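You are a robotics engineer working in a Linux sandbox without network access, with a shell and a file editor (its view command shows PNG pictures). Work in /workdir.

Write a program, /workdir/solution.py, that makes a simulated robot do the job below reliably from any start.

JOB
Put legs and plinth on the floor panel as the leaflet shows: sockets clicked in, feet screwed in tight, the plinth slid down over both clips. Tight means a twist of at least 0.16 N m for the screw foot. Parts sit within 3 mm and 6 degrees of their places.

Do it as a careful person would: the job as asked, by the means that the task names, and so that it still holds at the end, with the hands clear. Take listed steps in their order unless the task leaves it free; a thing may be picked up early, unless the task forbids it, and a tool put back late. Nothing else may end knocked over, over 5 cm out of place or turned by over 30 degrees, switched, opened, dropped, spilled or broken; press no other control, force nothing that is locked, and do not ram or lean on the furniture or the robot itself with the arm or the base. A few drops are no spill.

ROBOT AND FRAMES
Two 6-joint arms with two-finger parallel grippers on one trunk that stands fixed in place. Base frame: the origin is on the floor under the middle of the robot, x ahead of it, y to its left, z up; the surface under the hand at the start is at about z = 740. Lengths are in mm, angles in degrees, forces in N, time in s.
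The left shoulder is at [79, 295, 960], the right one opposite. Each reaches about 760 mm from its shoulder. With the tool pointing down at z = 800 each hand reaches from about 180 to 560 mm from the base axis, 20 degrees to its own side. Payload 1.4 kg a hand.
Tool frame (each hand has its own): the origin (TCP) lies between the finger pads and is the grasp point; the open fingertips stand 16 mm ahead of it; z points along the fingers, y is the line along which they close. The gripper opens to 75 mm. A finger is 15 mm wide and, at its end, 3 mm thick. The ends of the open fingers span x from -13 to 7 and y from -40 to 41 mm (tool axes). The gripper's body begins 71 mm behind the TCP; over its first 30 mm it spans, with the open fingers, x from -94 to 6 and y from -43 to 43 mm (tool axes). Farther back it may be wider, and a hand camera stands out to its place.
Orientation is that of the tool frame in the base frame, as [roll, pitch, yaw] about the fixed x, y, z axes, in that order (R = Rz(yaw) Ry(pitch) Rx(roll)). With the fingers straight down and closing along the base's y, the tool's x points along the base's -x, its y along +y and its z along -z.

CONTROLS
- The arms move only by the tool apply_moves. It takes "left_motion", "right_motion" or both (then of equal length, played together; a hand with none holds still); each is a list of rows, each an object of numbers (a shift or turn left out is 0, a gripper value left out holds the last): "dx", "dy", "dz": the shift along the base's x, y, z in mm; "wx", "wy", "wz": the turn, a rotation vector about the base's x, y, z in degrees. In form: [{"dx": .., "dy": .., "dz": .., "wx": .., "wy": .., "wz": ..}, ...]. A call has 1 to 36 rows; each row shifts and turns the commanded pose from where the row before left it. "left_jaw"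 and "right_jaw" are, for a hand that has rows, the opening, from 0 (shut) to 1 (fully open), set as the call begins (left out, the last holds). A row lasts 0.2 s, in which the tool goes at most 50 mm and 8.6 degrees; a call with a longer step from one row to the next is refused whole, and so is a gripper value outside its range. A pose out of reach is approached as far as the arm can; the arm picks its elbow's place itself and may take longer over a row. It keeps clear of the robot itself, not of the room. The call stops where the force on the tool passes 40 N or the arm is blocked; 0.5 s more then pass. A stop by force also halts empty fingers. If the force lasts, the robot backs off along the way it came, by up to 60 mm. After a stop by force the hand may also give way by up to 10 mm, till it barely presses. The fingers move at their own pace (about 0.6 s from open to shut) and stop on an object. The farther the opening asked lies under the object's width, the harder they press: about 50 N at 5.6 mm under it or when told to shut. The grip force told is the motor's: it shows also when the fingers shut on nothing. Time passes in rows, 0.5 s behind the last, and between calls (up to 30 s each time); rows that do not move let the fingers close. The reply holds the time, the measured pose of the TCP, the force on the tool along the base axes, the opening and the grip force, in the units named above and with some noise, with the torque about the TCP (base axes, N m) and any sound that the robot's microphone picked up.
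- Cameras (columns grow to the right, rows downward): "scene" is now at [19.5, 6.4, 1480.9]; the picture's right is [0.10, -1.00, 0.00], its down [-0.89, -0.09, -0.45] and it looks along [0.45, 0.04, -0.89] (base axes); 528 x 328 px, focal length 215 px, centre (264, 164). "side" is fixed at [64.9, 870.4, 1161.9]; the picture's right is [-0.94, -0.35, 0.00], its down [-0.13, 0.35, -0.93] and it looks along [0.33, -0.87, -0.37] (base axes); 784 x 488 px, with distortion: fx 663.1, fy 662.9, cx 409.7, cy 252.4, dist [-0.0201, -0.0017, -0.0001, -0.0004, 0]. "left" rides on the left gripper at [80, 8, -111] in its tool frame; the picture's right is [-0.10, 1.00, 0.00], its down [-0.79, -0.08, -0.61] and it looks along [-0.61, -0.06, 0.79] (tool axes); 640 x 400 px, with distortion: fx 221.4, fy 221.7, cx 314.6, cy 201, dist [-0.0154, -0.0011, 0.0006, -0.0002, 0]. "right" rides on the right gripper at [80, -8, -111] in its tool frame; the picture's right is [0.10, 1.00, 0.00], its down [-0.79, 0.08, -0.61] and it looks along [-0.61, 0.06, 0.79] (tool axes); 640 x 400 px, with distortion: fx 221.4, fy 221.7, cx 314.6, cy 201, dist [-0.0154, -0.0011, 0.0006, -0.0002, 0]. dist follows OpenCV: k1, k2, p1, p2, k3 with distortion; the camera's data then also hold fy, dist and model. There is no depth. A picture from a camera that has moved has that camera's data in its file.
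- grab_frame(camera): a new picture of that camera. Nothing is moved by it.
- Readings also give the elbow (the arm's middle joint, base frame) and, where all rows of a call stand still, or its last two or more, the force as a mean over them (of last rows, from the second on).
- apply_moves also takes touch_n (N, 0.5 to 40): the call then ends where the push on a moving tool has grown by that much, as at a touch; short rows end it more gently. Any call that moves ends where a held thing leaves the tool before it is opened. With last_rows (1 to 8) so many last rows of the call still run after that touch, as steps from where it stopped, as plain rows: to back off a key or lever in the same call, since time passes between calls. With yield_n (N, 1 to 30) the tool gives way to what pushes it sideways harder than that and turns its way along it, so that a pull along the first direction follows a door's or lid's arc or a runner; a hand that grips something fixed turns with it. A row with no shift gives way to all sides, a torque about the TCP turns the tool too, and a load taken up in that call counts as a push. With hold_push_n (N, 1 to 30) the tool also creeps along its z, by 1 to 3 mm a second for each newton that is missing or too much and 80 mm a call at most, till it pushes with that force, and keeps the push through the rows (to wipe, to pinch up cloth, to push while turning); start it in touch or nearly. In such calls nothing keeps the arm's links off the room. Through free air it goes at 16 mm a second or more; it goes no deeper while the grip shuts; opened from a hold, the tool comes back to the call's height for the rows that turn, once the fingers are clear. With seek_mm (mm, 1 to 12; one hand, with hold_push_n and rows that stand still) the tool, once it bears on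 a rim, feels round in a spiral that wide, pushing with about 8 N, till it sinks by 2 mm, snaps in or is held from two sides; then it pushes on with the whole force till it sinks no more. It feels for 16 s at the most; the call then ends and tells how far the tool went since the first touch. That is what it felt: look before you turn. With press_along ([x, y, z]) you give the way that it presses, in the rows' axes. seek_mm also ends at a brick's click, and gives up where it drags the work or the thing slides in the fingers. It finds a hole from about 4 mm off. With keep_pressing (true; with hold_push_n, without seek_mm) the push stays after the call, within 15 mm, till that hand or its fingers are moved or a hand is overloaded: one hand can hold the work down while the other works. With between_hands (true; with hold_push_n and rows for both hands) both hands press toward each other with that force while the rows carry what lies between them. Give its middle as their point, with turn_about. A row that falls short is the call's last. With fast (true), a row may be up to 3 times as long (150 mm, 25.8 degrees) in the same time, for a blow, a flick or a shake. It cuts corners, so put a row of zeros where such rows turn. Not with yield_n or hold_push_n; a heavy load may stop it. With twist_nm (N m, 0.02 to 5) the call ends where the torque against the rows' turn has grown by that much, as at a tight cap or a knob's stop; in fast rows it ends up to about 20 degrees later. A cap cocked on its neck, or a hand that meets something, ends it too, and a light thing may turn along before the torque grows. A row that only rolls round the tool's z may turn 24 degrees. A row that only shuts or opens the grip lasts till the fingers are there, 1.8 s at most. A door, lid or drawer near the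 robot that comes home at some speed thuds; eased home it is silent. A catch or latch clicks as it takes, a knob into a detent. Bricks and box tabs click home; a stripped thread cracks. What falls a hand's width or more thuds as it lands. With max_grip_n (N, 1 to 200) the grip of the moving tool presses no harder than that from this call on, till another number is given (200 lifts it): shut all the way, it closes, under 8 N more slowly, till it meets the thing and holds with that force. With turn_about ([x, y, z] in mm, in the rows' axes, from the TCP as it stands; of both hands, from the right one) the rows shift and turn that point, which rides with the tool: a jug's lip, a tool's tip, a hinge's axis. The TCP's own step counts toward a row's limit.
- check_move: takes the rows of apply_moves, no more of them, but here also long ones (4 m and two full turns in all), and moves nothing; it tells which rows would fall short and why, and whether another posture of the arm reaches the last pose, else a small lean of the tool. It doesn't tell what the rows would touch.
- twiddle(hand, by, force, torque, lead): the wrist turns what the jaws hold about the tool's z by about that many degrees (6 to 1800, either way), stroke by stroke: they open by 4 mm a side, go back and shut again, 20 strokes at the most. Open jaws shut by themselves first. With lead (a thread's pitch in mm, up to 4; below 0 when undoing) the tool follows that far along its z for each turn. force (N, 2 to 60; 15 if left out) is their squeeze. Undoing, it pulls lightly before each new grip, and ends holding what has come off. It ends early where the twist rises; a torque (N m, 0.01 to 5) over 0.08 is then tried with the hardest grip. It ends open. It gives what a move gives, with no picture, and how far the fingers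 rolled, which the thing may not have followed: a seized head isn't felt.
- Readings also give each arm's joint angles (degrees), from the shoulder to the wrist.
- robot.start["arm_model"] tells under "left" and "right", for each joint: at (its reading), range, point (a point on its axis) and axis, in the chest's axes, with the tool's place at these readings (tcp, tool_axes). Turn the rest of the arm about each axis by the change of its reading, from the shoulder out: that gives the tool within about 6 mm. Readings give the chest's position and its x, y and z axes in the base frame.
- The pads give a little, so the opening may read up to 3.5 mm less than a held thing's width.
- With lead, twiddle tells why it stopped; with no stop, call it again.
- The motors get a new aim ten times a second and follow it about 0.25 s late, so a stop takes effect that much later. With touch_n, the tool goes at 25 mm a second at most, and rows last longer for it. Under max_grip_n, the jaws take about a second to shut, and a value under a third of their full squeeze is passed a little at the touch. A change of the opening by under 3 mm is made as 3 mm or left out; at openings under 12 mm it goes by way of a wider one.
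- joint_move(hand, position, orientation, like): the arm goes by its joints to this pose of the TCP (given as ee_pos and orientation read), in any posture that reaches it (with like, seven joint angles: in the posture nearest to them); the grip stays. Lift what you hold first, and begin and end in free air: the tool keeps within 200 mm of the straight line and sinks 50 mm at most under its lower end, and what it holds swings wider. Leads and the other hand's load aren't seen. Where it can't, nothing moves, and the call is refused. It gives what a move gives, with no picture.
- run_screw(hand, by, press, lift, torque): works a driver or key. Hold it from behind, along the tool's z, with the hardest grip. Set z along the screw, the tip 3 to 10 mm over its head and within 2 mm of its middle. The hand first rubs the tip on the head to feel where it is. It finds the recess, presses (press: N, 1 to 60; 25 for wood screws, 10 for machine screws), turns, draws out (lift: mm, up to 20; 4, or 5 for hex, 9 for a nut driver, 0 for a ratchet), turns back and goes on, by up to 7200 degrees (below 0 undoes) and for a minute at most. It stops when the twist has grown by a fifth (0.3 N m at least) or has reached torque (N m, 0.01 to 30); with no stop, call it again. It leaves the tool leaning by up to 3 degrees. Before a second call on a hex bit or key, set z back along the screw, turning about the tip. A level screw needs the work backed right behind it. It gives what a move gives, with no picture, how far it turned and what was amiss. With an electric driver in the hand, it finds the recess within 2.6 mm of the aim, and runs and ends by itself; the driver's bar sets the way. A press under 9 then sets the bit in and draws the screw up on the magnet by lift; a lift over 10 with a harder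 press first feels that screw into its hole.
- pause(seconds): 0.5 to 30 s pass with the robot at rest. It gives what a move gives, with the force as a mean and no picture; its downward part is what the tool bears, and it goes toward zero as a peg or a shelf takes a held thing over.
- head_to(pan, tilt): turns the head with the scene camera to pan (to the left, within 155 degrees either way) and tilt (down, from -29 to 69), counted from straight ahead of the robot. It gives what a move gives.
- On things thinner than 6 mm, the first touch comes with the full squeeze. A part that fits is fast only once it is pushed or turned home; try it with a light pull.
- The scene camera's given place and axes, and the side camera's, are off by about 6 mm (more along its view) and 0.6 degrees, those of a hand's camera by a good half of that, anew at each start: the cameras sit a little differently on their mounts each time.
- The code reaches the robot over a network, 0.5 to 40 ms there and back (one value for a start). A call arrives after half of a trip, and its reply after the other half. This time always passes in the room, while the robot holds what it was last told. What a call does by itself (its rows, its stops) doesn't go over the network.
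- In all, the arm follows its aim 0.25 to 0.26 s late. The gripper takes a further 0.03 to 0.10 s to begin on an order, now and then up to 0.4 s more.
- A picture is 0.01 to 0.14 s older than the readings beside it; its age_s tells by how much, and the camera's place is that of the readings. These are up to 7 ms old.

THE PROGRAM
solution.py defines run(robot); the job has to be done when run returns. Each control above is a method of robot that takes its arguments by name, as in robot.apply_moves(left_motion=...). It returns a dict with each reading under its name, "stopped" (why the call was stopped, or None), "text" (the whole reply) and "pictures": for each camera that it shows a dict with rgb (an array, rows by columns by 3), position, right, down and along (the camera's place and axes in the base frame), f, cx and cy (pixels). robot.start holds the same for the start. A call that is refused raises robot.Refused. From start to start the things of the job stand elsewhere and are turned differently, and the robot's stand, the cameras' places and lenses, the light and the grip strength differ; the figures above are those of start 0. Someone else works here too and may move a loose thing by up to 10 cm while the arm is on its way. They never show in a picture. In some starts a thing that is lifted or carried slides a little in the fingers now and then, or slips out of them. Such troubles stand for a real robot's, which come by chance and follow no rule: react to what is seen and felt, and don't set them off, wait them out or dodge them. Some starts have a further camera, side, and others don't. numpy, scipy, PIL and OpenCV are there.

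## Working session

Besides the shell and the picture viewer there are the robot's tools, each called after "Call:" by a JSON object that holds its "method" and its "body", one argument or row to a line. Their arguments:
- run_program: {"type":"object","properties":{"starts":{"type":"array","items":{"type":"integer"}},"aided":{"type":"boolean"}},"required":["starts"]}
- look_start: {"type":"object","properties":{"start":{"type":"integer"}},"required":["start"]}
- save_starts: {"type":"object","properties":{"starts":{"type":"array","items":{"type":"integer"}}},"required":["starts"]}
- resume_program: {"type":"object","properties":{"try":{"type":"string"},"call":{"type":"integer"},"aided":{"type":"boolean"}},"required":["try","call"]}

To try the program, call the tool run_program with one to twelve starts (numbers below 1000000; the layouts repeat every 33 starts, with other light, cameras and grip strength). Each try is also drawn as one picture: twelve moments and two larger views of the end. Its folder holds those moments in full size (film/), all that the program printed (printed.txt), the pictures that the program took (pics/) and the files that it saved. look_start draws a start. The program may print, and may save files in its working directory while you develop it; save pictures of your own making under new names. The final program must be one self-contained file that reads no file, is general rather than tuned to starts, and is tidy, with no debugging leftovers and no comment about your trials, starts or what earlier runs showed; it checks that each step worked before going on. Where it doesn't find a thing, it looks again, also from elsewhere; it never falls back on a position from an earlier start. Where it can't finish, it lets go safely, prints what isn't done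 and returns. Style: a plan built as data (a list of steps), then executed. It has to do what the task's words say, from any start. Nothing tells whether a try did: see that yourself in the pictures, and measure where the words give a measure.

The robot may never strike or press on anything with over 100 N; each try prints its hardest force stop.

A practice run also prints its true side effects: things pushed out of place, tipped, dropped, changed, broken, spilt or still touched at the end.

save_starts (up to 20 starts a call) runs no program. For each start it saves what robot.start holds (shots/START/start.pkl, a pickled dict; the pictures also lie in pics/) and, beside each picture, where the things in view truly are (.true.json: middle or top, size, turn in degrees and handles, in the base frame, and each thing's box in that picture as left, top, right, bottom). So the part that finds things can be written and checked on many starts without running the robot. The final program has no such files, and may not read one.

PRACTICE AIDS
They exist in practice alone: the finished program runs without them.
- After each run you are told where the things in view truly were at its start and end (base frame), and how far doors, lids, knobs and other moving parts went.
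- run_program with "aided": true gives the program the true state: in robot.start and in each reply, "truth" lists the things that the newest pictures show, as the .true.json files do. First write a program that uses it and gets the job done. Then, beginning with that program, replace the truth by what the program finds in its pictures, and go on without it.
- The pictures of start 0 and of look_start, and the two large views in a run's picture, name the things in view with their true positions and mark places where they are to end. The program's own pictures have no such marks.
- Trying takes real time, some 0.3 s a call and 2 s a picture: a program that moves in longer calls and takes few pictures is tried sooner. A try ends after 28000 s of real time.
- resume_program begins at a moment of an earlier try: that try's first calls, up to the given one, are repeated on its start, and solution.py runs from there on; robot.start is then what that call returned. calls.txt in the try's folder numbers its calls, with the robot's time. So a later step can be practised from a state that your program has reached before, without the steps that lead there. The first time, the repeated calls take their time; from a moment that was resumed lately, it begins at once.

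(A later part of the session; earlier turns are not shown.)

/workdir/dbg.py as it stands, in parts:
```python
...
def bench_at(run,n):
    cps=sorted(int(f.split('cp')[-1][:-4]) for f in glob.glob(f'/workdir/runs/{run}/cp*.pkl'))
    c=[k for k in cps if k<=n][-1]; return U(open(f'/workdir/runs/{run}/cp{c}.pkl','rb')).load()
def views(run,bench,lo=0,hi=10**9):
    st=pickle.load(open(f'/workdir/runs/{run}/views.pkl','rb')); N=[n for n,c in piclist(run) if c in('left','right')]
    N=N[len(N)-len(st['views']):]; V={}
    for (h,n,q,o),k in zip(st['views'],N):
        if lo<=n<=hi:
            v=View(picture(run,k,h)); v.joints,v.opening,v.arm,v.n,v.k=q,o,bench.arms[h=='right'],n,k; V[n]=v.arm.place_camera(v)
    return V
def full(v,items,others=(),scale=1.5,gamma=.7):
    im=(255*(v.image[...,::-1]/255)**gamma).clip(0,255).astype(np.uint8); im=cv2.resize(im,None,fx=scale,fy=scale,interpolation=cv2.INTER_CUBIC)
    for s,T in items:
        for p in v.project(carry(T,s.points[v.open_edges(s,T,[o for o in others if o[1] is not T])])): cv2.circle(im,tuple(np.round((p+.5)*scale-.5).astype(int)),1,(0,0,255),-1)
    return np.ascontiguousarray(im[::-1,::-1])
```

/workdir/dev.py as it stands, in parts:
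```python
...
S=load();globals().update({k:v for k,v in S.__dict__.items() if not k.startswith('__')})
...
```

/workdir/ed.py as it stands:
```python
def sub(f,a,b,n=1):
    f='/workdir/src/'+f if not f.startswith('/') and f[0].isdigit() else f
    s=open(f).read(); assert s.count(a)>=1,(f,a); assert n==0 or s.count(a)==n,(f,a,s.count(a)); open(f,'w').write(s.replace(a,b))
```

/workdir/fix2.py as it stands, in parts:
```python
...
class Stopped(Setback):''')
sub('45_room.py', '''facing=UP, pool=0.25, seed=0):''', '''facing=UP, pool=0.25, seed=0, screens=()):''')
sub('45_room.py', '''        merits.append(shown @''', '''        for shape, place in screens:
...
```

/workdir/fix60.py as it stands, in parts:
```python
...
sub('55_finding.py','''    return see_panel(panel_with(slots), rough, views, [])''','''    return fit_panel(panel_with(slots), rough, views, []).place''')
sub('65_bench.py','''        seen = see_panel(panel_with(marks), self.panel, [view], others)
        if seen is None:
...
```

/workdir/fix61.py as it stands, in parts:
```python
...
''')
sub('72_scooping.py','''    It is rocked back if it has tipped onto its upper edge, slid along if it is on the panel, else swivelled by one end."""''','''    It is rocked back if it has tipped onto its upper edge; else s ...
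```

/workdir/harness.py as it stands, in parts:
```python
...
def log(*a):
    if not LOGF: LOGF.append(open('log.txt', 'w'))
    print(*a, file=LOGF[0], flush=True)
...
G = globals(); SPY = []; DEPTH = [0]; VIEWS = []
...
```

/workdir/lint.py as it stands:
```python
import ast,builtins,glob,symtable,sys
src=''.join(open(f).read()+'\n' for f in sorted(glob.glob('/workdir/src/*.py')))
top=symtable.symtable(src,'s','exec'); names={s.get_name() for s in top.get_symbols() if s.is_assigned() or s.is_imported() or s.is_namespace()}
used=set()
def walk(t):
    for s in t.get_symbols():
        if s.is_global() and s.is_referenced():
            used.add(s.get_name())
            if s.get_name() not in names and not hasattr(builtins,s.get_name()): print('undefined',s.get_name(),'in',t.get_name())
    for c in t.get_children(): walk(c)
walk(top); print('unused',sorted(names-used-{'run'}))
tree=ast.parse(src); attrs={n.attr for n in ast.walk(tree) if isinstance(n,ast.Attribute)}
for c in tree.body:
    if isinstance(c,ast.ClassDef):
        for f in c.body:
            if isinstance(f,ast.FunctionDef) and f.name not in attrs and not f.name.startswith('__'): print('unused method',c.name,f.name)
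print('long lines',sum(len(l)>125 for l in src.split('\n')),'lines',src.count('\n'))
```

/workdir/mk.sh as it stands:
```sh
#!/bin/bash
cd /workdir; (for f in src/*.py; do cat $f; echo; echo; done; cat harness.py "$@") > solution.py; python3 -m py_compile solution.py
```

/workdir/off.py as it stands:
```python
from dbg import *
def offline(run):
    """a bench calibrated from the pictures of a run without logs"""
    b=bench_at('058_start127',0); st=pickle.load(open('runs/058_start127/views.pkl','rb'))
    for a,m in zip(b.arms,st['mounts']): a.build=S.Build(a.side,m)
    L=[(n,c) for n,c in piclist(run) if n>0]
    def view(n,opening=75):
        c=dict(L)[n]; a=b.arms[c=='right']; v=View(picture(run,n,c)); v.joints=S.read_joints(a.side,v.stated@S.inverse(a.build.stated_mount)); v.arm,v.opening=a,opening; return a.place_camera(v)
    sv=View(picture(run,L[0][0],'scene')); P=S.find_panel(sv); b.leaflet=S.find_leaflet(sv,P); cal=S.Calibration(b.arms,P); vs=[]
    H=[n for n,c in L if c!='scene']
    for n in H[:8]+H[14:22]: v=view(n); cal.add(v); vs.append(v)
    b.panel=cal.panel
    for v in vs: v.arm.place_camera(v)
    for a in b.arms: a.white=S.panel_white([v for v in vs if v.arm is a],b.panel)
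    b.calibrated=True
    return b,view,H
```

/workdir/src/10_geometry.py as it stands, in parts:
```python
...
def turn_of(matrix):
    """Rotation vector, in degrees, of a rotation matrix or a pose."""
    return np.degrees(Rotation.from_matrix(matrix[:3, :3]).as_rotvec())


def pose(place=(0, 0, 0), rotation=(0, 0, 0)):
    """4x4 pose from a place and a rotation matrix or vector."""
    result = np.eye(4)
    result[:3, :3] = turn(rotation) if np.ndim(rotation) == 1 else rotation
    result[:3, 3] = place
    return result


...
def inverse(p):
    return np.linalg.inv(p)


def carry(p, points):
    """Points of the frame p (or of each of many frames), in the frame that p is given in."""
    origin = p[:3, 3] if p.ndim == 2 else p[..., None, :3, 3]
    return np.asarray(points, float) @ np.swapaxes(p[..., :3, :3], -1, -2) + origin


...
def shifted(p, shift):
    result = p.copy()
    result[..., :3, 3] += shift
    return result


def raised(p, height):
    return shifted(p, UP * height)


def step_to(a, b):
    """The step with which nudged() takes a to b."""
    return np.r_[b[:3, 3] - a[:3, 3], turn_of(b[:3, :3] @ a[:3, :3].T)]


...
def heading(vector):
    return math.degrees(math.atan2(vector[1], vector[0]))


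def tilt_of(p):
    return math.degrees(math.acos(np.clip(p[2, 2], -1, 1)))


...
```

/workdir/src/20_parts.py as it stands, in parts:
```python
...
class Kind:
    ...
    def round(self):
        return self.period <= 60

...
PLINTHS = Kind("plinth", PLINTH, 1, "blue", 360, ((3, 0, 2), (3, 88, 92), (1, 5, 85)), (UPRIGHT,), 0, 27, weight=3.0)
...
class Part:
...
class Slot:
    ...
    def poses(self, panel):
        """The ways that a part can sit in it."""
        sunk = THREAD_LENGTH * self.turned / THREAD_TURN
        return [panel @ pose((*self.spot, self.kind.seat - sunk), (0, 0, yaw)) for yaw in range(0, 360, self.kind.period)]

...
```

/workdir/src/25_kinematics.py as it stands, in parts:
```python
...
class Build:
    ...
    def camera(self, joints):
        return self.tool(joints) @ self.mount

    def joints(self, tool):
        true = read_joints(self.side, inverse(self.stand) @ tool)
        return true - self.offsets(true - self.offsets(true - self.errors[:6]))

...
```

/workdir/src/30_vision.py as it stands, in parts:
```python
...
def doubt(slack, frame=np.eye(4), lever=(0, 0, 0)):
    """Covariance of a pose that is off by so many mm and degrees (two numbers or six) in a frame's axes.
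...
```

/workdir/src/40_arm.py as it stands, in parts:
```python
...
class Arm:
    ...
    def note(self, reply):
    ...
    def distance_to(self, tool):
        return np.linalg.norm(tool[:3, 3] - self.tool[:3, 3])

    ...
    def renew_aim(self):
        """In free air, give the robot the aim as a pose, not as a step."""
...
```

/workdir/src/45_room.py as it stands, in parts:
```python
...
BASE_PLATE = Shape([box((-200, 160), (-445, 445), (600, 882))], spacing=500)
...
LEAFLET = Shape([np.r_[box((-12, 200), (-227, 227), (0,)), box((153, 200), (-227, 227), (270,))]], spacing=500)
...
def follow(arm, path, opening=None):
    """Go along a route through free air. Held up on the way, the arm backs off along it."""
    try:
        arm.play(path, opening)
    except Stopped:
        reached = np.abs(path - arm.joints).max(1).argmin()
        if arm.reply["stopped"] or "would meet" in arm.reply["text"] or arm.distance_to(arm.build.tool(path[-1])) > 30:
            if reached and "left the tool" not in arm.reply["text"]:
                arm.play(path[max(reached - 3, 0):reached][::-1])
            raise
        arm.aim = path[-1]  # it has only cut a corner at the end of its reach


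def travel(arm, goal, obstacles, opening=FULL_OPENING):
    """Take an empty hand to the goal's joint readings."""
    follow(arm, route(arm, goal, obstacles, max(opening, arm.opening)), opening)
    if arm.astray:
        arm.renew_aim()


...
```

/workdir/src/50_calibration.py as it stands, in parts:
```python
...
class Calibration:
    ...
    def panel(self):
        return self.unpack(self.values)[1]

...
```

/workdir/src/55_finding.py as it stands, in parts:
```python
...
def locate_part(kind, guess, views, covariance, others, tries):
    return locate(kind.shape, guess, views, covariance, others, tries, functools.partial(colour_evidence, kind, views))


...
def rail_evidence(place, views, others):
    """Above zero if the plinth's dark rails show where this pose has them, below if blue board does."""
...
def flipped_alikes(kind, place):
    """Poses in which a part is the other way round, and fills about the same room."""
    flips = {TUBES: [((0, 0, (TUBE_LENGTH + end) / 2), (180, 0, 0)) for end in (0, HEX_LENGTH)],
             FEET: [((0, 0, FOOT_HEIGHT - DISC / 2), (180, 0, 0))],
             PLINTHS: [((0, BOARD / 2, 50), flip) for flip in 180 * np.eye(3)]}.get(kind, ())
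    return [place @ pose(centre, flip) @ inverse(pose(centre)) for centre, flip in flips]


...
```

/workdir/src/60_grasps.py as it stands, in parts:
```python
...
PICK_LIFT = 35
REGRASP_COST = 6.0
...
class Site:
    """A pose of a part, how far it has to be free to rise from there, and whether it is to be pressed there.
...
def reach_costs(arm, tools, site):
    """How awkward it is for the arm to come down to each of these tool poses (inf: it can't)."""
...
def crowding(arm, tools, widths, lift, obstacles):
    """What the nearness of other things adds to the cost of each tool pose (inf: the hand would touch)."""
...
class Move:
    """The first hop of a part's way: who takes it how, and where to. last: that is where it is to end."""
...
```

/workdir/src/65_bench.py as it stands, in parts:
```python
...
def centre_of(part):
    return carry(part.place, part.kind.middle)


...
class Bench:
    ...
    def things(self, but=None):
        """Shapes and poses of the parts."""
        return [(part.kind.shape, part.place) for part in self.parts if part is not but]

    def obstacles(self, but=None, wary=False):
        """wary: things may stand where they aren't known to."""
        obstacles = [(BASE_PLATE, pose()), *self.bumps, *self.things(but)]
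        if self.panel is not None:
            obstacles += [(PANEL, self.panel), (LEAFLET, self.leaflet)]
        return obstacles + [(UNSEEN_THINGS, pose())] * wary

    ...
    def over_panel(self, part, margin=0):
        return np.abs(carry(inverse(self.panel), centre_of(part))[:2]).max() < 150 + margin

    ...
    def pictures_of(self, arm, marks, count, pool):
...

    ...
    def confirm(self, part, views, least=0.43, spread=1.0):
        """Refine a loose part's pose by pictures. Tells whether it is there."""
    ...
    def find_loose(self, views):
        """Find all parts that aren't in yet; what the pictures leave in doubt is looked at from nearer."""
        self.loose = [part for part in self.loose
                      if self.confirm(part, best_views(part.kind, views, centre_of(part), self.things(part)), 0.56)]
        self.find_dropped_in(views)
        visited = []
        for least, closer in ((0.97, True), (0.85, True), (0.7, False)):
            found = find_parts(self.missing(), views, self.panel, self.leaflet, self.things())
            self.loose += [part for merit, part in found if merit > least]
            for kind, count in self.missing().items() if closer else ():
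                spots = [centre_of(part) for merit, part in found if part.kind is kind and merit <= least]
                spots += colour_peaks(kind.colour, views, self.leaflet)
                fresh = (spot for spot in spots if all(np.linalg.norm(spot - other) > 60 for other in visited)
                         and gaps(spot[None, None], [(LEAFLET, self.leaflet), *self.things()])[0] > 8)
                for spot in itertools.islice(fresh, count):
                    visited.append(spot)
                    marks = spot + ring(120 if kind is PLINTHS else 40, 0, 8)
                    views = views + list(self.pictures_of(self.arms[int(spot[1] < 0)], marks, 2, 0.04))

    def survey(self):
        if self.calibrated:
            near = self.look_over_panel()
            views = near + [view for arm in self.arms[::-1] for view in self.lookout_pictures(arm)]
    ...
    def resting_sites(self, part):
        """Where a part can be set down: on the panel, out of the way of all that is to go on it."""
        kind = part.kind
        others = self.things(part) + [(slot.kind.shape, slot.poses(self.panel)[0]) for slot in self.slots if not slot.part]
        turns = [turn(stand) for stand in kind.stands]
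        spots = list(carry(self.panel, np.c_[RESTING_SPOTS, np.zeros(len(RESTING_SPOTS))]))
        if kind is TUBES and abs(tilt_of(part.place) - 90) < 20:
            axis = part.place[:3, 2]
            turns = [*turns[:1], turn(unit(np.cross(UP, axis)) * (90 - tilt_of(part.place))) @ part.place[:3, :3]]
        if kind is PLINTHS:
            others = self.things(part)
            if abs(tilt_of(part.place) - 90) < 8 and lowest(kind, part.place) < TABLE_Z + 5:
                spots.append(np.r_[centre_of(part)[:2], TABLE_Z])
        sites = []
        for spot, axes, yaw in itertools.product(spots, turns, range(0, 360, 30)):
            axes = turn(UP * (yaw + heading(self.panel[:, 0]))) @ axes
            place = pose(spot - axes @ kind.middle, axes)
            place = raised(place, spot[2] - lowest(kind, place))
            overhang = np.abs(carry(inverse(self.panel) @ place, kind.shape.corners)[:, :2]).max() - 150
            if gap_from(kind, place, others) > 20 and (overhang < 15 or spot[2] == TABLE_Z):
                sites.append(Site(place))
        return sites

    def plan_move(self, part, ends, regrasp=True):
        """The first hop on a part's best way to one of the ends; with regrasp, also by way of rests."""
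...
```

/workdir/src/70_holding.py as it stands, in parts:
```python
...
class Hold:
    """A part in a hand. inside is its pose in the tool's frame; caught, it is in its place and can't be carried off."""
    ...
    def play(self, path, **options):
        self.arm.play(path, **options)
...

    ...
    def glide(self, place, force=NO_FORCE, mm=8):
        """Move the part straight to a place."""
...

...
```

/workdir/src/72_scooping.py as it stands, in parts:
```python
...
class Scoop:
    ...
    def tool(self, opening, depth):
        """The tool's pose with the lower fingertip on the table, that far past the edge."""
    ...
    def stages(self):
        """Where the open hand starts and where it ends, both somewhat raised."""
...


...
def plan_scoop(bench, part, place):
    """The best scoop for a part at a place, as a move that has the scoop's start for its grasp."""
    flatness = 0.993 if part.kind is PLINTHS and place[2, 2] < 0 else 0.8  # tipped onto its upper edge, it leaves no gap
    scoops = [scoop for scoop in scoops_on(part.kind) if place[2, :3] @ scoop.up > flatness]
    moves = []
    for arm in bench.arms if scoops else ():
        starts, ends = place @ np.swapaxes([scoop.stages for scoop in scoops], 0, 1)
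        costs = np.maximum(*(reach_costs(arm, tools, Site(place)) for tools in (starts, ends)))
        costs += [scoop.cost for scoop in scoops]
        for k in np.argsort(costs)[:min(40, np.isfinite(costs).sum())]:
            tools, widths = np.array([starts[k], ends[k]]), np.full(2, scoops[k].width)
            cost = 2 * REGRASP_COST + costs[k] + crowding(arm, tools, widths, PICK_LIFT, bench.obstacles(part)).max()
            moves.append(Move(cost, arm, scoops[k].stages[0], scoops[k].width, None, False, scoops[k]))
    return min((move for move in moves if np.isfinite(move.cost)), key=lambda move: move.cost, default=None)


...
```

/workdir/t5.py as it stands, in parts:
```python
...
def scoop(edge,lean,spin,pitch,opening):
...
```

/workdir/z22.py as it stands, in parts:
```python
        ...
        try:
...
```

```bash
cd /workdir; cat > fix63.py <<'E'
from ed import sub
sub('45_room.py','''        reached = np.abs(path - arm.joints).max(1).argmin()
        if arm.reply["stopped"] or "would meet" in arm.reply["text"] or arm.distance_to(arm.build.tool(path[-1])) > 30:
            if reached and "left the tool" not in arm.reply["text"]:
                arm.play(path[max(reached - 3, 0):reached][::-1])
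            raise
        arm.aim = path[-1]  # it has only cut a corner at the end of its reach
''','''        reached, stopped, text = np.abs(path - arm.joints).max(1).argmin(), arm.reply["stopped"], arm.reply["text"]
        if stopped or "would meet" in text or arm.distance_to(arm.build.tool(path[-1])) > 30:
            if not stopped:
                arm.renew_aim()
            if reached and "left the tool" not in text:
                arm.play(path[max(reached - 3, 0):reached][::-1])
            raise
        arm.aim = path[-1]  # it has only cut a corner at the end of its reach
    if arm.astray:
        arm.renew_aim()
''')
sub('45_room.py','''max(opening, arm.opening)), opening)
    if arm.astray:
        arm.renew_aim()
''','''max(opening, arm.opening)), opening)
''')
sub('72_scooping.py','''    moves = []
    for arm in bench.arms if scoops else ():
        starts, ends = place @ np.swapaxes([scoop.stages for scoop in scoops], 0, 1)
        costs = np.maximum(*(reach_costs(arm, tools, Site(place)) for tools in (starts, ends)))
        costs += [scoop.cost for scoop in scoops]
''','''    moves = []
    for arm in bench.arms if scoops else ():
        starts, ends = place @ np.swapaxes([scoop.stages for scoop in scoops], 0, 1)
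        costs = np.maximum(*(reach_costs(arm, tools, Site(place)) for tools in (starts, ends)))
        costs += [scoop.cost for scoop in scoops]
        if part.kind is PLINTHS:  # it has to be stood up in the grasp that comes of the scoop
            grasps = np.array([scoop.grasp for scoop in scoops])
            onward = [reach_costs(arm, site.place @ grasps, site) for site in bench.resting_sites(part)]
            costs += np.min([np.full(len(scoops), 20), *onward], axis=0)
''')
sub('65_bench.py','''        self.loose = [part for part in self.loose
                      if self.confirm(''','''        former = [part.place for part in self.loose if part.kind is PLINTHS]
        self.loose = [part for part in self.loose
                      if self.confirm(''')
sub('65_bench.py','''                    views = views + list(self.pictures_of(self.arms[int(spot[1] < 0)], marks, 2, 0.04))
''','''                    views = views + list(self.pictures_of(self.arms[int(spot[1] < 0)], marks, 2, 0.04))
        for part, was in zip((part for part in self.loose if part.kind is PLINTHS), former):
            if part.place[2, 1] > 0.9 and part.place[:3, 0] @ was[:3, 0] < -0.5:  # it topples sideways, not end for end
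                part.place = flipped_alikes(PLINTHS, part.place)[1]
''')
E
python3 fix63.py; python3 lint.py
cat > z27.py <<'E'
from off import *
run='060_start361'
b,view,H=offline(run)
b.panel=S.pose((431,46,758),(0,0,2))
for s in b.slots[:10]: s.part=S.Part(s.kind,s.poses(b.panel)[0]); s.fast=s.kind is S.SOCKETS
b.loose=[S.Part(S.FEET,S.pose((x,y,750))) for x in (318,405) for y in (-173,-260)]
part=S.Part(S.PLINTHS,S.pose((410,-353,749.5),(0,0,180))@S.pose((0,-3.5,0))); b.loose.append(part)
b.surveyed=True; b.setbacks=1; b.hold=None; b.bumps=[]
for a in b.arms: a.astray=True; a.sounds=[]
class P(pickle.Pickler):
    def persistent_id(s,o):
        if isinstance(o,(S.Kind,S.Shape)): return [n for n in ['SOCKETS','TUBES','CLIPS','FEET','PLINTHS','BUMP'] if getattr(S,n) is o][0]
        if isinstance(o,type) and o.__name__ in ['Bench','Arm','Build','Part','Slot','Hold']: return o.__name__
        if isinstance(o,str) and o=='ROBOT': return 'robot'
b.robot='ROBOT'
for a in b.arms: a.robot='ROBOT'
P(open(f'runs/{run}/cp446.pkl','wb')).dump(b)
# fallen flat: is the upper edge told right, and is there a way on from the scoop?
part.place=S.pose((392,-5,758),(0,0,182)); b.pictures_of=lambda *a:[]
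V=[view(n) for n in H if 523<=n<=560]; t=time.time(); b.find_loose(V); part=[p for p in b.loose if p.kind is S.PLINTHS][0]
print(S.centre_of(part),part.place[:3,:3].round(2),time.time()-t)
slot=b.plinth_slot; ends=[S.Site(p,47,False,S.carry(b.panel,(0,22,10))-b.panel[:3,3]) for p in slot.poses(b.panel)]
def show(m): return None if m is None else (round(m.cost,1),m.arm.name,m.goal[:3,3].round(),round(S.heading(m.goal[:,0])),m.last,m.arm.build.joints(m.goal@m.grasp).round())
for place in (part.place,S.flipped_alikes(S.PLINTHS,part.place)[1]):
    part.place=place; b.hold=None; t=time.time(); m=S.plan_scoop(b,part,place); print(m.cost,m.arm.name,m.scoop.edge,S.turn_of(m.scoop.grasp@S.DOWN).round(),time.time()-t)
    h=S.Hold.__new__(S.Hold); h.bench,h.part,h.width,h.arm=b,part,16,m.arm; h.inside=S.inverse(m.scoop.grasp); b.hold=h; print(show(b.plan_move(part,ends)))
E
python3 z27.py; sed -n '444,449p' runs/060_start361/calls.txt
```

```text
unused []
long lines 0 lines 2720
[359.8   47.48 766.19] [[-1.   -0.04 -0.07]
 [-0.07 -0.06  1.  ]
 [-0.05  1.    0.05]] 12.884989738464355
20.827465511061522 left [-20  -9 100] [  9.  -0. 180.] 0.89266037940979
(np.float64(23.3), 'left', array([435.,  36., 758.]), 92, False, array([ 40.,  49.,  59.,  66.,  85., -45.]))
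444 898.5 s apply_moves
445 903.2 s apply_moves
446 903.3 s grab_frame
447 909.5 s apply_moves
448 912.6 s apply_moves
449 912.7 s grab_frame
Traceback (most recent call last):
  File "/workdir/z27.py", line 25, in <module>
    part.place=place; b.hold=None; t=time.time(); m=S.plan_scoop(b,part,place); print(m.cost,m.arm.name,m.scoop.edge,S.turn_of(m.scoop.grasp@S.DOWN).round(),time.time()-t)
                                                                                      ^^^^^^
AttributeError: 'NoneType' object has no attribute 'cost'
```

```bash
cd /workdir; cat > fix64.py <<'E'
from ed import sub
sub('72_scooping.py','''        for k in np.argsort(costs)[:min(40, np.isfinite(costs).sum())]:
            tools, widths = np.array([starts[k], ends[k]]), np.full(2, scoops[k].width)
            cost = 2 * REGRASP_COST + costs[k] + crowding(arm, tools, widths, PICK_LIFT, bench.obstacles(part)).max()
            moves.append(Move(cost, arm, scoops[k].stages[0], scoops[k].width, None, False, scoops[k]))
    return min((move for move in moves if np.isfinite(move.cost)), key=lambda move: move.cost, default=None)
''','''        widths, obstacles = np.array([scoop.width for scoop in scoops]), bench.obstacles(part)
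        some = np.isfinite(costs)
        costs[some] += np.maximum(*(crowding(arm, tools[some], widths[some], PICK_LIFT, obstacles) for tools in (starts, ends)))
        best = scoops[costs.argmin()]
        moves.append(Move(2 * REGRASP_COST + costs.min(), arm, best.stages[0], best.width, None, False, best))
    return min((move for move in moves if np.isfinite(move.cost)), key=lambda move: move.cost, default=None)
''')
sub('72_scooping.py','''        costs[some] += np.maximum(*(crowding(arm, tools[some], widths[some], PICK_LIFT, obstacles) for tools in (starts, ends)))
''','''        crowded = [crowding(arm, tools[some], widths[some], PICK_LIFT, obstacles) for tools in (starts, ends)]
        costs[some] += np.maximum(*crowded)
''')
E
python3 fix64.py; python3 lint.py; python3 z27.py; python3 z22.py; cat > ovr.py <<'E'
MAXSET = 8; LIMIT = 1500; RESUME = ('060_start361', 446); STOP_AT = ('make room for foot', 'put in foot')
E
```

```text
unused []
long lines 0 lines 2722
[359.8   47.48 766.19] [[-1.   -0.04 -0.07]
 [-0.07 -0.06  1.  ]
 [-0.05  1.    0.05]] 13.419075965881348
20.827465511061522 left [-20  -9 100] [  9.  -0. 180.] 0.7991602420806885
(np.float64(23.3), 'left', array([435.,  36., 758.]), 92, False, array([ 40.,  49.,  59.,  66.,  85., -45.]))
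50.281093816108644 right [ 40  -9 100] [ 0. -0.  0.] 0.5138614177703857
None
413 -93 -27 0 shove right [28. -1.  0.] 26 12
413 -93 -10 0 shove right [12. -1.  0.] 25 6
413 -93 7 0 scoop 24
390 -88 -27 0 shove left [12.  0.  0.] None 13
390 -88 -10 0 shove left [12.  0.  0.] None 6
390 -88 7 0 no way was found to get at the plinth 2
360 -90 -27 0 shove left [12.  0.  0.] None 12
360 -90 -10 0 shove left [12.  0.  0.] None 6
360 -90 7 0 no way was found to get at the plinth 1
424 -6 -27 180 no way was found to get at the plinth 1
424 -6 -27 0 scoop 21
424 -6 -10 180 scoop 20
424 -6 -10 0 scoop 24
424 -6 7 180 scoop 19
424 -6 7 0 scoop 43
```

```bash
cd /workdir; cat > fix65.py <<'E'
from ed import sub
sub('65_bench.py','''        if kind is PLINTHS:
            others = self.things(part)
            if abs(''','''        most_overhang = 15
        if kind is PLINTHS:
            others = [*self.things(part), (BASE_PLATE, pose()), (LEAFLET, self.leaflet)]
            if self.over_panel(part) and tilt_of(part.place) > 20:  # between the legs, few grasps are to be had
                most_overhang = 90
            if abs(''')
sub('65_bench.py','(overhang < 15 or','(overhang < most_overhang or')
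E
python3 fix65.py; python3 lint.py; python3 z27.py; ./mk.sh ovr.py
```

```text
unused []
long lines 0 lines 2725
[359.8   47.48 766.19] [[-1.   -0.04 -0.07]
 [-0.07 -0.06  1.  ]
 [-0.05  1.    0.05]] 11.91953444480896
18.91259106365189 left [-20  -9 100] [  0.  -0. 180.] 0.8439192771911621
(np.float64(19.1), 'left', array([433., 101., 758.]), 92, False, array([ 36.,  43.,  71.,  64.,  89., -50.]))
39.031657107324804 right [ 60  -9 100] [ 0. -9.  0.] 0.5368611812591553
(np.float64(12.3), 'right', array([347.,  30., 758.]), 2, False, array([44., 52., 54., 63., 95., 44.]))
```

Call:
{"method": "resume_program", "body": {
  "try": "060_start361",
  "call": 446
}}

```text
start 361: the program ran to its end; ended at 1005 s after 63 calls; force stops 0; side effects: none; picture: runs/061_start361/film.png
truly, at the start (base frame, mm): floor panel middle [431.0, 43.0, 749.0], turned 3.0 degrees; leg tube middle [303.0, 235.0, 794.0], turned -113.0 degrees; plinth clip middle [525.0, -160.0, 756.0], turned -86.0 degrees; leg tube middle [379.0, 235.0, 794.0], turned 76.0 degrees; plinth clip middle [528.0, -265.0, 756.0], turned -95.0 degrees; leg tube middle [446.0, 272.0, 795.0], turned -90.0 degrees; leg tube middle [509.0, 238.0, 794.0], turned 63.0 degrees; short plinth middle [410.0, -353.0, 799.0], turned 0.0 degrees; leg socket middle [351.0, 487.0, 763.0], turned 58.0 degrees; leg socket middle [578.0, 459.0, 758.0], turned 154.0 degrees; leg socket middle [345.0, 358.0, 768.0], turned -90.0 degrees; leg socket middle [475.0, 358.0, 768.0], turned -90.0 degrees; screw foot middle [318.0, -173.0, 771.0], turned -90.0 degrees; screw foot middle [318.0, -260.0, 771.0], turned -90.0 degrees; screw foot middle [405.0, -173.0, 771.0], turned -90.0 degrees;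 screw foot middle [405.0, -260.0, 771.0], turned -90.0 degrees
truly, at the end (base frame, mm): floor panel middle [431.0, 43.0, 749.0], turned 3.0 degrees; leg tube middle [330.0, -61.0, 809.0], turned -178.0 degrees; plinth clip middle [532.0, 135.0, 791.0], turned -178.0 degrees; leg tube middle [532.0, 128.0, 809.0], turned 63.0 degrees; plinth clip middle [322.0, 127.0, 791.0], turned -178.0 degrees; leg tube middle [322.0, 118.0, 809.0], turned -117.0 degrees; leg tube middle [540.0, -52.0, 809.0], turned 63.0 degrees; short plinth middle [425.0, 164.0, 808.0], turned -178.0 degrees; leg socket middle [532.0, 128.0, 766.0], turned 3.0 degrees; leg socket middle [540.0, -52.0, 766.0], turned 3.0 degrees; leg socket middle [322.0, 118.0, 766.0], turned -177.0 degrees; leg socket middle [330.0, -61.0, 766.0], turned -177.0 degrees; screw foot middle [318.0, -173.0, 771.0], turned -90.0 degrees; screw foot middle [318.0, -260.0, 771.0], turned -90.0 degrees; screw foot middle [405.0, -173.0, 771.0], turned -90.0 degrees; screw foot middle [405.0, -260.0, 771.0], turned -90.0 degrees
```

```bash
cd /workdir; cp src_old/final_v60.py solution.py; d=$(ls -d runs/*start361 | tail -1); echo $d; cut -c1-330 $d/log.txt | head -90
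```

```text
runs/061_start361
== put in the plinth #446 t=0 real=1058
hang_plinth( the plinth ) #446
 plan_move #446 None
 plan_move #446 Move(14.6 right w16 at goal [ 12. -12.  91.] <[427.9  35.9 758. ] y-88 t0> rest)
 choose_part #446 plinth<[ 410.  -349.5  749.5] y180 t0> Move(14.6 right w16 at goal [ 12. -12.  91.] <[427.9  35.9 758. ] y-88 t0> rest)
 confirm #451 True plinth<[ 408.9 -348.6  745.6] y180 t1> 0.85/105[-2 1 -3 0 1 0] 0.85/105[1 0 0 0 0 0] 
 take #457 o15.7 e[-0.  -0.3 -0.  -0.4  0.3  0.2] tool [ -0. -14.   0.] (6s)
 lift_off #459 0.79/61[0 2 0 0 0 0] 
 plan_move #459 Move(12.9 right w16 at goal [ 12. -12.  92.] <[427.9  35.9 758. ] y-88 t0> rest)
 set_down( <[427.9  35.9 758. ] y-88 t0> ) #459
  confirm #470 True plinth<[429.6  33.5 758.4] y-88 t0> 0.78/61[0 0 0 0 0 0] 0.89/107[5 -1 0 0 -1 0] 0.90/106[0 -1 0 0 0 0] 
 plan_move #470 Move(3.9 left w16 at goal [  0. -10.   2.] <[426.9 164.4 758. ] y2 t0> last)
 confirm #473 True plinth<[427.8  28.6 758.6] y-88 t0> 0.81/114[-2 -5 -1 0 0 0] 0.82/113[0 0 0 0 0 0] 
 take #477 o15.7 e[-0.5  0.4  0.2  0.1 -0.1  0.1] tool [ -7.  -8. -87.]
 lift_off #479 0.79/57[-1 0 -2 0 0 0] 
 plan_move #479 Move(1.3 left w16 at goal [  0. -10.   2.] <[426.9 164.4 758. ] y2 t0> last)
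 sight #485 0.67/208[6 0 0 0 0 0] 0.67/208[-6 -1 0 0 0 0] 0.67/208[-11 -1  0  0  0  1] P0.57/674[-4 1 0 0 0 0] e[ 3.4 18.5 50.5 -0.9  0.3 -0.1] F[ 0.8  0.6 -2.8]
 sight #489 0.65/186[5 0 0 0 0 -1] 0.65/183[-6 -1 0 0 0 1] 0.46/179[-1 -1 0 -1 0 0] P0.57/666[0 0 0 0 0 0] e[-0.8 14.  26.  -0.3  0.  -0.3] F[ 0.8 -0.3 -3.7]
 work_down #494 True e[-1.5 -2.8  0.1 -0.2  0.1  0.2] F[ 0.8  1.3 -1.1] (23s)
 sight #497 0.61/167[5 1 0 0 0 -1] 0.52/172[-6 0 0 0 1 1] 0.41/173[1 1 0 0 0 0] P0.56/632[0 0 1 0 0 0] e[-1.8  1.1 -1.7  1.   0.  -0.6] F[-1.  -0.3 -1.8]
 sight #500 0.64/169[5 1 0 0 0 -1] 0.62/174[-5 0 0 0 0 1] 0.45/173[1 1 0 0 0 0] P0.56/633[0 0 1 0 0 0] e[-1.5  1.1 -1.8  1.2  0.  -0.7] F[-0.7  0.  -2.5]
 sight #503 0.65/170[5 1 0 0 0 -1] 0.62/175[-5 0 0 0 0 1] 0.47/168[0 1 0 0 0 0] P0.56/633[0 0 1 0 0 0] e[-0.4  1.3 -1.8  1.6  0.1 -0.8] F[-0.8  0.7 -0.7] (6s)
 sits #509 True the plinth P0.57/633[0 0 1 0 0 0] 0.61/189[0 1 -2 0 0 0] 
== put in foot 1 #509 t=1004.7 real=1274
END #509 t=1004.7 real=1274
```

```bash
cd /workdir; cat > ovr.py <<'E'
MAXSET = 6; LIMIT = 2000; RESUME = ('060_start361', 446); STOP_AT = ('make room for foot', 'put in foot')
ONCE = []
_carry_to = Hold.carry_to
def carry_to(h, place):
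    if 'offset' not in ONCE:
        ONCE.append('offset'); h.arm.note(h.arm.robot.apply_moves(right_motion=[{'dx': -18, 'dy': -12, 'dz': 15, 'wx': 3}])); h.arm.astray = True
    _carry_to(h, place); log('   carried', step_to(place, h.place).round(1), h.arm.astray)
Hold.carry_to = carry_to
_let_go = Hold.let_go
def let_go(h, *a):
    if 'topple' not in ONCE:
        ONCE.append('topple'); was = h.place; h.glide(raised(h.place, 2) @ pose(rotation=(22, 0, 0))); _let_go(h, *a); h.part.place = was
    else: _let_go(h, *a)
Hold.let_go = let_go
_run2 = run
def run(robot):
    G['T0'] = time.time(); G['LIMIT'] = 800; _run2(robot)
E
./mk.sh ovr.py
```

```text
(no output)
```

Call:
{"method": "resume_program", "body": {
  "try": "060_start361",
  "call": 446
}}

```text
start 361: the program ran to its end; ended at 1527 s after 282 calls; force stops 0; side effects: none; picture: runs/062_start361/film.png
truly, at the start (base frame, mm): floor panel middle [431.0, 43.0, 749.0], turned 3.0 degrees; leg tube middle [303.0, 235.0, 794.0], turned -113.0 degrees; plinth clip middle [525.0, -160.0, 756.0], turned -86.0 degrees; leg tube middle [379.0, 235.0, 794.0], turned 76.0 degrees; plinth clip middle [528.0, -265.0, 756.0], turned -95.0 degrees; leg tube middle [446.0, 272.0, 795.0], turned -90.0 degrees; leg tube middle [509.0, 238.0, 794.0], turned 63.0 degrees; short plinth middle [410.0, -353.0, 799.0], turned 0.0 degrees; leg socket middle [351.0, 487.0, 763.0], turned 58.0 degrees; leg socket middle [578.0, 459.0, 758.0], turned 154.0 degrees; leg socket middle [345.0, 358.0, 768.0], turned -90.0 degrees; leg socket middle [475.0, 358.0, 768.0], turned -90.0 degrees; screw foot middle [318.0, -173.0, 771.0], turned -90.0 degrees; screw foot middle [318.0, -260.0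, 771.0], turned -90.0 degrees; screw foot middle [405.0, -173.0, 771.0], turned -90.0 degrees; screw foot middle [405.0, -260.0, 771.0], turned -90.0 degrees
truly, at the end (base frame, mm): floor panel middle [433.0, 43.0, 749.0], turned 2.0 degrees; leg tube middle [332.0, -61.0, 810.0], turned -178.0 degrees; plinth clip middle [534.0, 135.0, 791.0], turned -177.0 degrees; leg tube middle [534.0, 128.0, 809.0], turned 62.0 degrees; plinth clip middle [325.0, 126.0, 791.0], turned -177.0 degrees; leg tube middle [325.0, 118.0, 809.0], turned -117.0 degrees; leg tube middle [542.0, -52.0, 809.0], turned 62.0 degrees; short plinth middle [425.0, 35.0, 808.0], turned 92.0 degrees; leg socket middle [534.0, 128.0, 766.0], turned 2.0 degrees; leg socket middle [542.0, -52.0, 766.0], turned 2.0 degrees; leg socket middle [325.0, 119.0, 766.0], turned -178.0 degrees; leg socket middle [332.0, -61.0, 767.0], turned -178.0 degrees; screw foot middle [318.0, -173.0, 771.0], turned -90.0 degrees; screw foot middle [318.0, -260.0, 771.0], turned -90.0 degrees; screw foot middle [405.0, -173.0, 771.0], turned -90.0 degrees; screw foot middle [405.0, -260.0, 771.0], turned -90.0 degrees
put in the plinth: the plinth didn't stay where it was set down
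put in the plinth: the plinth is the wrong way round
put in the plinth: the plinth is the wrong way round
put in the plinth: the plinth is the wrong way round
```

```bash
cd /workdir; cp src_old/final_v60.py solution.py; d=$(ls -d runs/*start361 | tail -1); echo $d; cut -c1-300 $d/log.txt | head -120
```

```text
runs/062_start361
== put in the plinth #446 t=0 real=0
hang_plinth( the plinth ) #446
 plan_move #446 None
 plan_move #446 Move(14.6 right w16 at goal [ 12. -12.  91.] <[427.9  35.9 758. ] y-88 t0> rest)
 choose_part #446 plinth<[ 410.  -349.5  749.5] y180 t0> Move(14.6 right w16 at goal [ 12. -12.  91.] <[427.9  35.9 758. ] y-88 t0> rest)
 confirm #451 True plinth<[ 408.8 -349.1  745.6] y180 t1> 0.82/105[-2 0 -3 0 1 0] 0.83/105[1 0 -1 0 0 0] 
 take #456 o15.7 e[-0.2 -0.4 -1.1 -0.1 -0.   0. ] tool [ -0. -14.  -0.]
 lift_off #458 0.79/59[0 2 0 0 0 0] 
 plan_move #458 Move(12.9 right w16 at goal [ 12. -11.  92.] <[427.9  35.9 758. ] y-88 t0> rest)
 set_down( <[427.9  35.9 758. ] y-88 t0> ) #458
   carried [-0.3 -0.1  0.5  0.2  0.3  0. ] False
  confirm #471 False plinth<[424.5  34.7 756. ] y-88 t1> 0.79/59[0 0 0 0 0 0] 0.17/169[3 -5 -1 0 1 -4] 0.18/169[-1 -2 0 0 1 1] 
SETBACK the plinth didn't stay where it was set down
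== find the panel and the parts #471 t=942.3 real=74
free_hands( ) #471
confirm #510 True foot<[ 313.5 -171.4  746.9] y-0 t1> P0.73/982[-3 -2 0 0 0 0] 0.68/419[-4 2 -3 0 -1 0] 0.40/653[0 0 0 0 0 0] 
confirm #510 True foot<[ 313.1 -258.4  747. ] y1 t0> 0.70/409[-5 2 -3 0 0 1] 0.38/690[1 0 0 0 1 0] 
confirm #510 True foot<[ 399.2 -171.3  746.4] y0 t1> 0.67/408[-6 2 -4 1 1 0] 0.44/610[0 0 -1 0 0 0] 
confirm #510 True foot<[ 399.2 -258.6  746.3] y0 t1> 0.74/391[-6 1 -4 0 1 0] 0.44/621[0 0 0 0 0 1] 
confirm #510 False plinth<[424.5  34.7 756. ] y-88 t1> 0.15/2188[2 -6 2 1 0 1] 0.18/1561[0 0 0 0 0 0] 
sits #510 True clip 2 0.54/288[-1 0 0 -1 0 -1] 0.54/300[0 0 0 0 0 0] 0.50/236[0 0 0 0 0 0] 0.44/274[0 0 0 0 0 -1] 
sits #510 True clip 1 0.59/327[0 0 0 -2 0 2] 0.58/317[0 0 0 -1 0 0] 0.41/458[0 0 0 -1 0 -5] 0.38/470[0 0 0 -1 1 -2] 
sits #510 True tube 4 0.35/408[-1 1 -1 -1 -1 -1] 0.37/404[0 1 -1 -1 0 1] 0.56/329[0 0 0 0 0 0] 0.56/329[0 0 0 0 0 0] 
sits #510 True tube 3 0.27/533[3 0 2 -1 2 2] 0.37/571[2 -1 -1 0 0 0] 0.61/494[0 0 0 0 0 0] 0.61/493[0 0 0 0 0 0] 
survey #510 panel <[427.6  44.  758. ] y2 t0> missing []
      foot<[ 313.5 -171.4  746.9] y-0 t1>
      foot<[ 313.1 -258.4  747. ] y1 t0>
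      foot<[ 399.2 -171.3  746.4] y0 t1>
      foot<[ 399.2 -258.6  746.3] y0 t1>
      plinth<[444.9  29.1 765.3] y-87 t89> (93s)
plan_scoop #510 None
== push the plinth within reach #510 t=1022.1 real=168
plan_scoop #510 None
shove( plinth<[444.9  29.1 765.3] y-87 t89> ) #510
 plan_scoop #510 Scoop(37.9 left swing 33 edge [-40  -9 100] [ 0. -0.  0.])
 plan_scoop #510 Scoop(25.8 left swing 33 edge [-40  -9 100] [ 0. -0.  0.])
 plan_scoop #510 Scoop(23.9 left swing 33 edge [-40  -9 100] [ 0. -0.  0.])
 plan_scoop #510 Scoop(22.4 left swing 30 edge [-40  -9 100] [ 0. -0.  0.])
 plan_scoop #510 Scoop(23.2 left swing 30 edge [-40  -9 100] [ 0. -0.  0.])
 plan_scoop #510 Scoop(34.7 right swing 30 edge [ 40  -9 100] [  0.  -0. 180.])
 plan_scoop #510 None
 plan_scoop #510 None
 plan_scoop #510 None
 plan_scoop #510 None
 plan_scoop #510 None
 plan_scoop #510 None
 confirm #512 True plinth<[445.2  30.2 767.3] y-87 t90> 0.72/115[0 1 0 0 0 0] 0.73/115[0 0 0 0 0 0] 
 plan_scoop #512 Scoop(39.8 left swing 33 edge [-40  -9 100] [ 0. -0.  0.])
 plan_scoop #512 Scoop(26.0 left swing 33 edge [-40  -9 100] [ 0. -0.  0.])
 plan_scoop #512 Scoop(23.9 left swing 33 edge [-40  -9 100] [ 0. -0.  0.])
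 plan_scoop #512 Scoop(21.9 left swing 30 edge [-40  -9 100] [ 0. -0.  0.])
 plan_scoop #512 Scoop(23.0 left swing 30 edge [-40  -9 100] [ 0. -0.  0.])
 plan_scoop #512 Scoop(35.7 left swing 30 edge [-40  -9 100] [ 0. -0.  0.])
 plan_scoop #512 None
 plan_scoop #512 None
 plan_scoop #512 None
 plan_scoop #512 None
 plan_scoop #512 None
 plan_scoop #512 None
 confirm #520 True plinth<[463.1  29.6 766.9] y-88 t90> 0.79/135[-2 -5 -4 0 -1 -1] 0.79/131[-4 3 3 0 1 0] 
plan_scoop #520 Scoop(24.8 left swing 33 edge [-40  -9 100] [ 0. -0.  0.])
== put in the plinth #520 t=1088.9 real=265
hang_plinth( the plinth ) #520
 plan_move #520 None
 plan_move #520 None
 plan_scoop #520 Scoop(24.8 left swing 33 edge [-40  -9 100] [ 0. -0.  0.])
 choose_part #520 plinth<[463.1  29.6 766.9] y-88 t90> Scoop(24.8 left swing 33 edge [-40  -9 100] [ 0. -0.  0.])
 confirm #522 True plinth<[462.7  28.4 767.6] y-88 t90> 0.69/105[0 -1 0 0 0 0] 0.68/107[0 0 0 0 0 0] 
 scoop_up( plinth<[462.7  28.4 767.6] y-88 t90> Scoop(24.8 left swing 33 edge [-40  -9 100] [ 0. -0.  0.]) ) #522
 lift_off #538 0.73/82[1 9 -1 0 0 1] 0.69/84[3 10 -2 1 0 2] 0.72/87[2 7 -1 1 0 1] 0.68/91[4 9 -2 1 0 2]  (7s)
 plan_move #538 Move(1.6 left w16 at goal [-1. -2.  3.] <[422.6 162.4 758. ] y2 t0> last)
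   carried [-0.4  1.2 -2.6  0.3  0.2 -0.1] False
SETBACK the plinth is the wrong way round
== find the panel and the parts #542 t=1135.7 real=360
free_hands( ) #542
 plan_move #546 Move(2.4 left w16 at goal [ -0.   0. -88.] <[431.5  34.1 758. ] y92 t0> last)
 set_down( <[431.5  34.1 758. ] y92 t0> ) #546
   carried [ 0.2  1.7  1.2 -0.1 -0.   0.2] False
  confirm #557 True plinth<[425.9  40.6 759.3] y92 t1> 0.67/215[-12 -1  0 -1  0  1] 0.57/73[-4 -1 0 0 0 -1] 0.79/230[-4 5 0 -1 0 -1] 0.75/177[0 0 0 0 0 0] 
confirm #595 True foot<[ 312.5 -172.6  747.4] y-0 t0> P0.72/1194[2 1 0 0 0 0] 0.66/417[-1 -1 1 0 1 0] 0.45/596[0 0 0 0 0 0] 
confirm #595 True foot<[ 312.6 -258.9  747. ] y1 t0> 0.75/393[0 -1 0 0 0 1] 0.45/643[0 0 0 1 0 1] 
confirm #595 True foot<[ 399.5 -172.   746.4] y-0 t1> 0.69/391[0 -1 0 0 0 0] 0.46/561[0 0 0 0 0 0] 
confirm #595 True foot<[ 399.1 -258.6  746.1] y0 t1> 0.74/388[0 0 0 0 0 0] 0.47/597[0 0 0 0 0 0] 
confirm #595 True plinth<[411.2  35.2 758. ] y-88 t0> 0.76/1485[2 -5 -4 0 0 0] 0.63/2166[-1 0 1 0 0 0] 
sits #595 True clip 2 0.55/278[-1 -1 1 0 0 0] 0.55/280[0 0 0 0 0 0] 0.47/211[0 0 0 -1 0 0] 0.42/237[0 0 1 0 0 1] 
sits #595 True clip 1 0.58/354[1 0 1 0 0 1] 0.60/338[0 -1 0 -1 0 0] 0.43/271[0 -1 0 -2 0 -2] 
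sits #595 True tube 4 0.40/309[0 2 0 -1 1 1] 0.47/391[-1 0 3 0 -1 0] 0.60/270[0 0 0 0 0 0] 0.59/269[0 0 0 0 0 0] 
sits #595 True tube 3 0.39/376[0 0 0 2 0 -2] 0.46/401[0 0 2 -1 0 -2] 0.70/319[0 0 0 0 0 0] 0.70/318[0 0 0 0 0 0] 
survey #595 panel <[429.9  44.6 758. ] y2 t0> missing []
      foot<[ 312.5 -172.6  747.4] y-0 t0>
      foot<[ 312.6 -258.9  747. ] y1 t0>
      foot<[ 399.5 -172.   746.4] y-0 t1>
      foot<[ 399.1 -258.6  746.1] y0 t1>
      plinth<[411.2  35.2 758. ] y-88 t0> (83s)
== put in the plinth #595 t=1235.9 real=484
hang_plinth( the plinth ) #595
 plan_move #595 Move(4.0 left w16 at goal [  1. -25.   2.] <[425. 163. 758.] y2 t0> last)
 choose_part #595 plinth<[411.2  35.2 758. ] y-88 t0> Move(4.0 left w16 at goal [  1. -25.   2.] <[425. 163. 758.] y2 t0> last)
 confirm #597 True plinth<[408.   34.4 758.2] y-88 t0> 0.79/98[-3 0 -1 0 0 0] 0.80/99[-1 0 0 0 0 0] 
 take #602 o15.7 e[ 0.7 -1.2  0.3 -0.1 -0.1  0.1] tool [-20. -20. -87.] (7s)
 lift_off #604 0.71/68[-1 0 -1 0 0 0] 
 plan_move #604 Move(1.2 left w16 at goal [  1. -25.   3.] <[425. 163. 758.] y2 t0> last)
   carried [ 0.1  0.3  1.4 -0.1 -0.1 -0.4] False
SETBACK the plinth is the wrong way round
== find the panel and the parts #608 t=1281.5 real=530
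free_hands( ) #608
 plan_move #612 Move(1.8 left w16 at goal [-19. -20. -86.] <[433.8  34.8 758. ] y92 t0> last)
 set_down( <[433.8  34.8 758. ] y92 t0> ) #612
   carried [ 0.7  2.5  0.7 -0.1 -0.   0.5] False
  confirm #624 True plinth<[437.6  39.6 758.5] y93 t1> 0.67/208[-12 -1  0 -1  0  1] 0.72/68[-4 -1 -1 0 0 0] 0.70/108[3 3 0 0 -1 0] 0.70/107[0 1 0 0 0 0] 
confirm #662 True foot<[ 312.7 -171.9  746.9] y-0 t0> P0.80/1108[0 0 0 0 0 0] 0.71/357[0 1 0 0 0 0] 0.45/565[0 0 0 0 0 0] 
confirm #662 True foot<[ 312.3 -258.8  747.1] y2 t0> 0.75/336[0 0 0 0 0 1] 0.46/544[0 0 0 0 0 0] 
confirm #662 True foot<[ 399.7 -171.3  746.5] y0 t1> 0.69/362[0 1 0 0 0 0] 0.44/541[0 0 0 0 0 0] 
confirm #662 True foot<[ 398.6 -259.   746.3] y-0 t1> 0.76/303[-1 0 0 0 0 0] 0.41/511[0 0 0 0 0 1] 
confirm #662 True plinth<[421.6  35.6 758.4] y-88 t0> 0.76/1436[0 -3 -2 0 1 0] 0.66/2078[0 0 0 0 0 0] 
sits #662 True clip 2 0.53/215[0 0 0 -1 0 -2] 0.56/230[0 0 0 0 0 -1] 0.48/194[0 0 0 0 0 1] 0.45/269[0 0 1 0 2 1] 
sits #662 True clip 1 0.59/279[1 -1 0 -1 -1 0] 0.61/294[0 0 0 0 -1 0] 0.42/350[0 0 0 -1 0 0] 0.43/323[0 0 0 -1 0 -1] 
sits #662 True tube 4 0.41/427[-1 0 -1 0 -2 0] 0.42/462[1 1 -1 -1 0 -1] 0.62/358[0 0 0 0 0 0] 0.62/357[0 0 0 0 0 0] 
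sits #662 True tube 3 0.34/391[-1 2 0 0 0 0] 0.50/492[0 0 2 0 0 0] 0.71/375[0 0 0 0 0 0] 0.71/375[0 0 0 0 0 0] 
survey #662 panel <[429.8  44.3 758. ] y2 t0> missing []
```

```bash
cd /workdir; cat > z28.py <<'E'
from dbg import *
ims=[]
for run,ns in (('062_start361',(542,608)),('061_start361',(483,484))):
    b=bench_at(run,ns[0]); V=views(run,b); print(sorted(V)[:14])
    for n in ns:
        if n not in V: continue
        v=V[n]; seat=b.plinth_slot.poses(b.panel)[0]; P=S.shifted(seat,S.UP*50+seat[:3,1]*14); part=[p for p in b.loose if p.kind is S.PLINTHS][0]; oth=b.things(part)
        f=S.locate_part(S.PLINTHS,P,[v],S.doubt((8,8,8,2,2,2)),oth,80)
        print(run,n,v.camera[:3,3].round(),S.step_to(P,f.place).round(1),round(f.support,2),[round(S.rail_evidence(p,[v],oth),3) for p in [f.place,*S.flipped_alikes(S.PLINTHS,f.place)]])
        ims.append(full(v,[(S.PLINTH,f.place)],oth,scale=1.8)[150:620])
cv2.imwrite('/tmp/a.png',np.concatenate(ims))
E
python3 z28.py
```

```text
[451, 458, 462, 471, 474, 476, 478, 481, 483, 485, 487, 489, 491, 493]
[451, 459, 461, 470, 473, 479, 482, 484, 488, 496, 499, 502, 509]
061_start361 484 [ 404. -261.  951.] [-0.2  4.9  1.4 -0.8 -0.   0.1] 0.64 [np.float64(-0.02), np.float64(0.0), np.float64(-0.207), np.float64(0.0)]
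```

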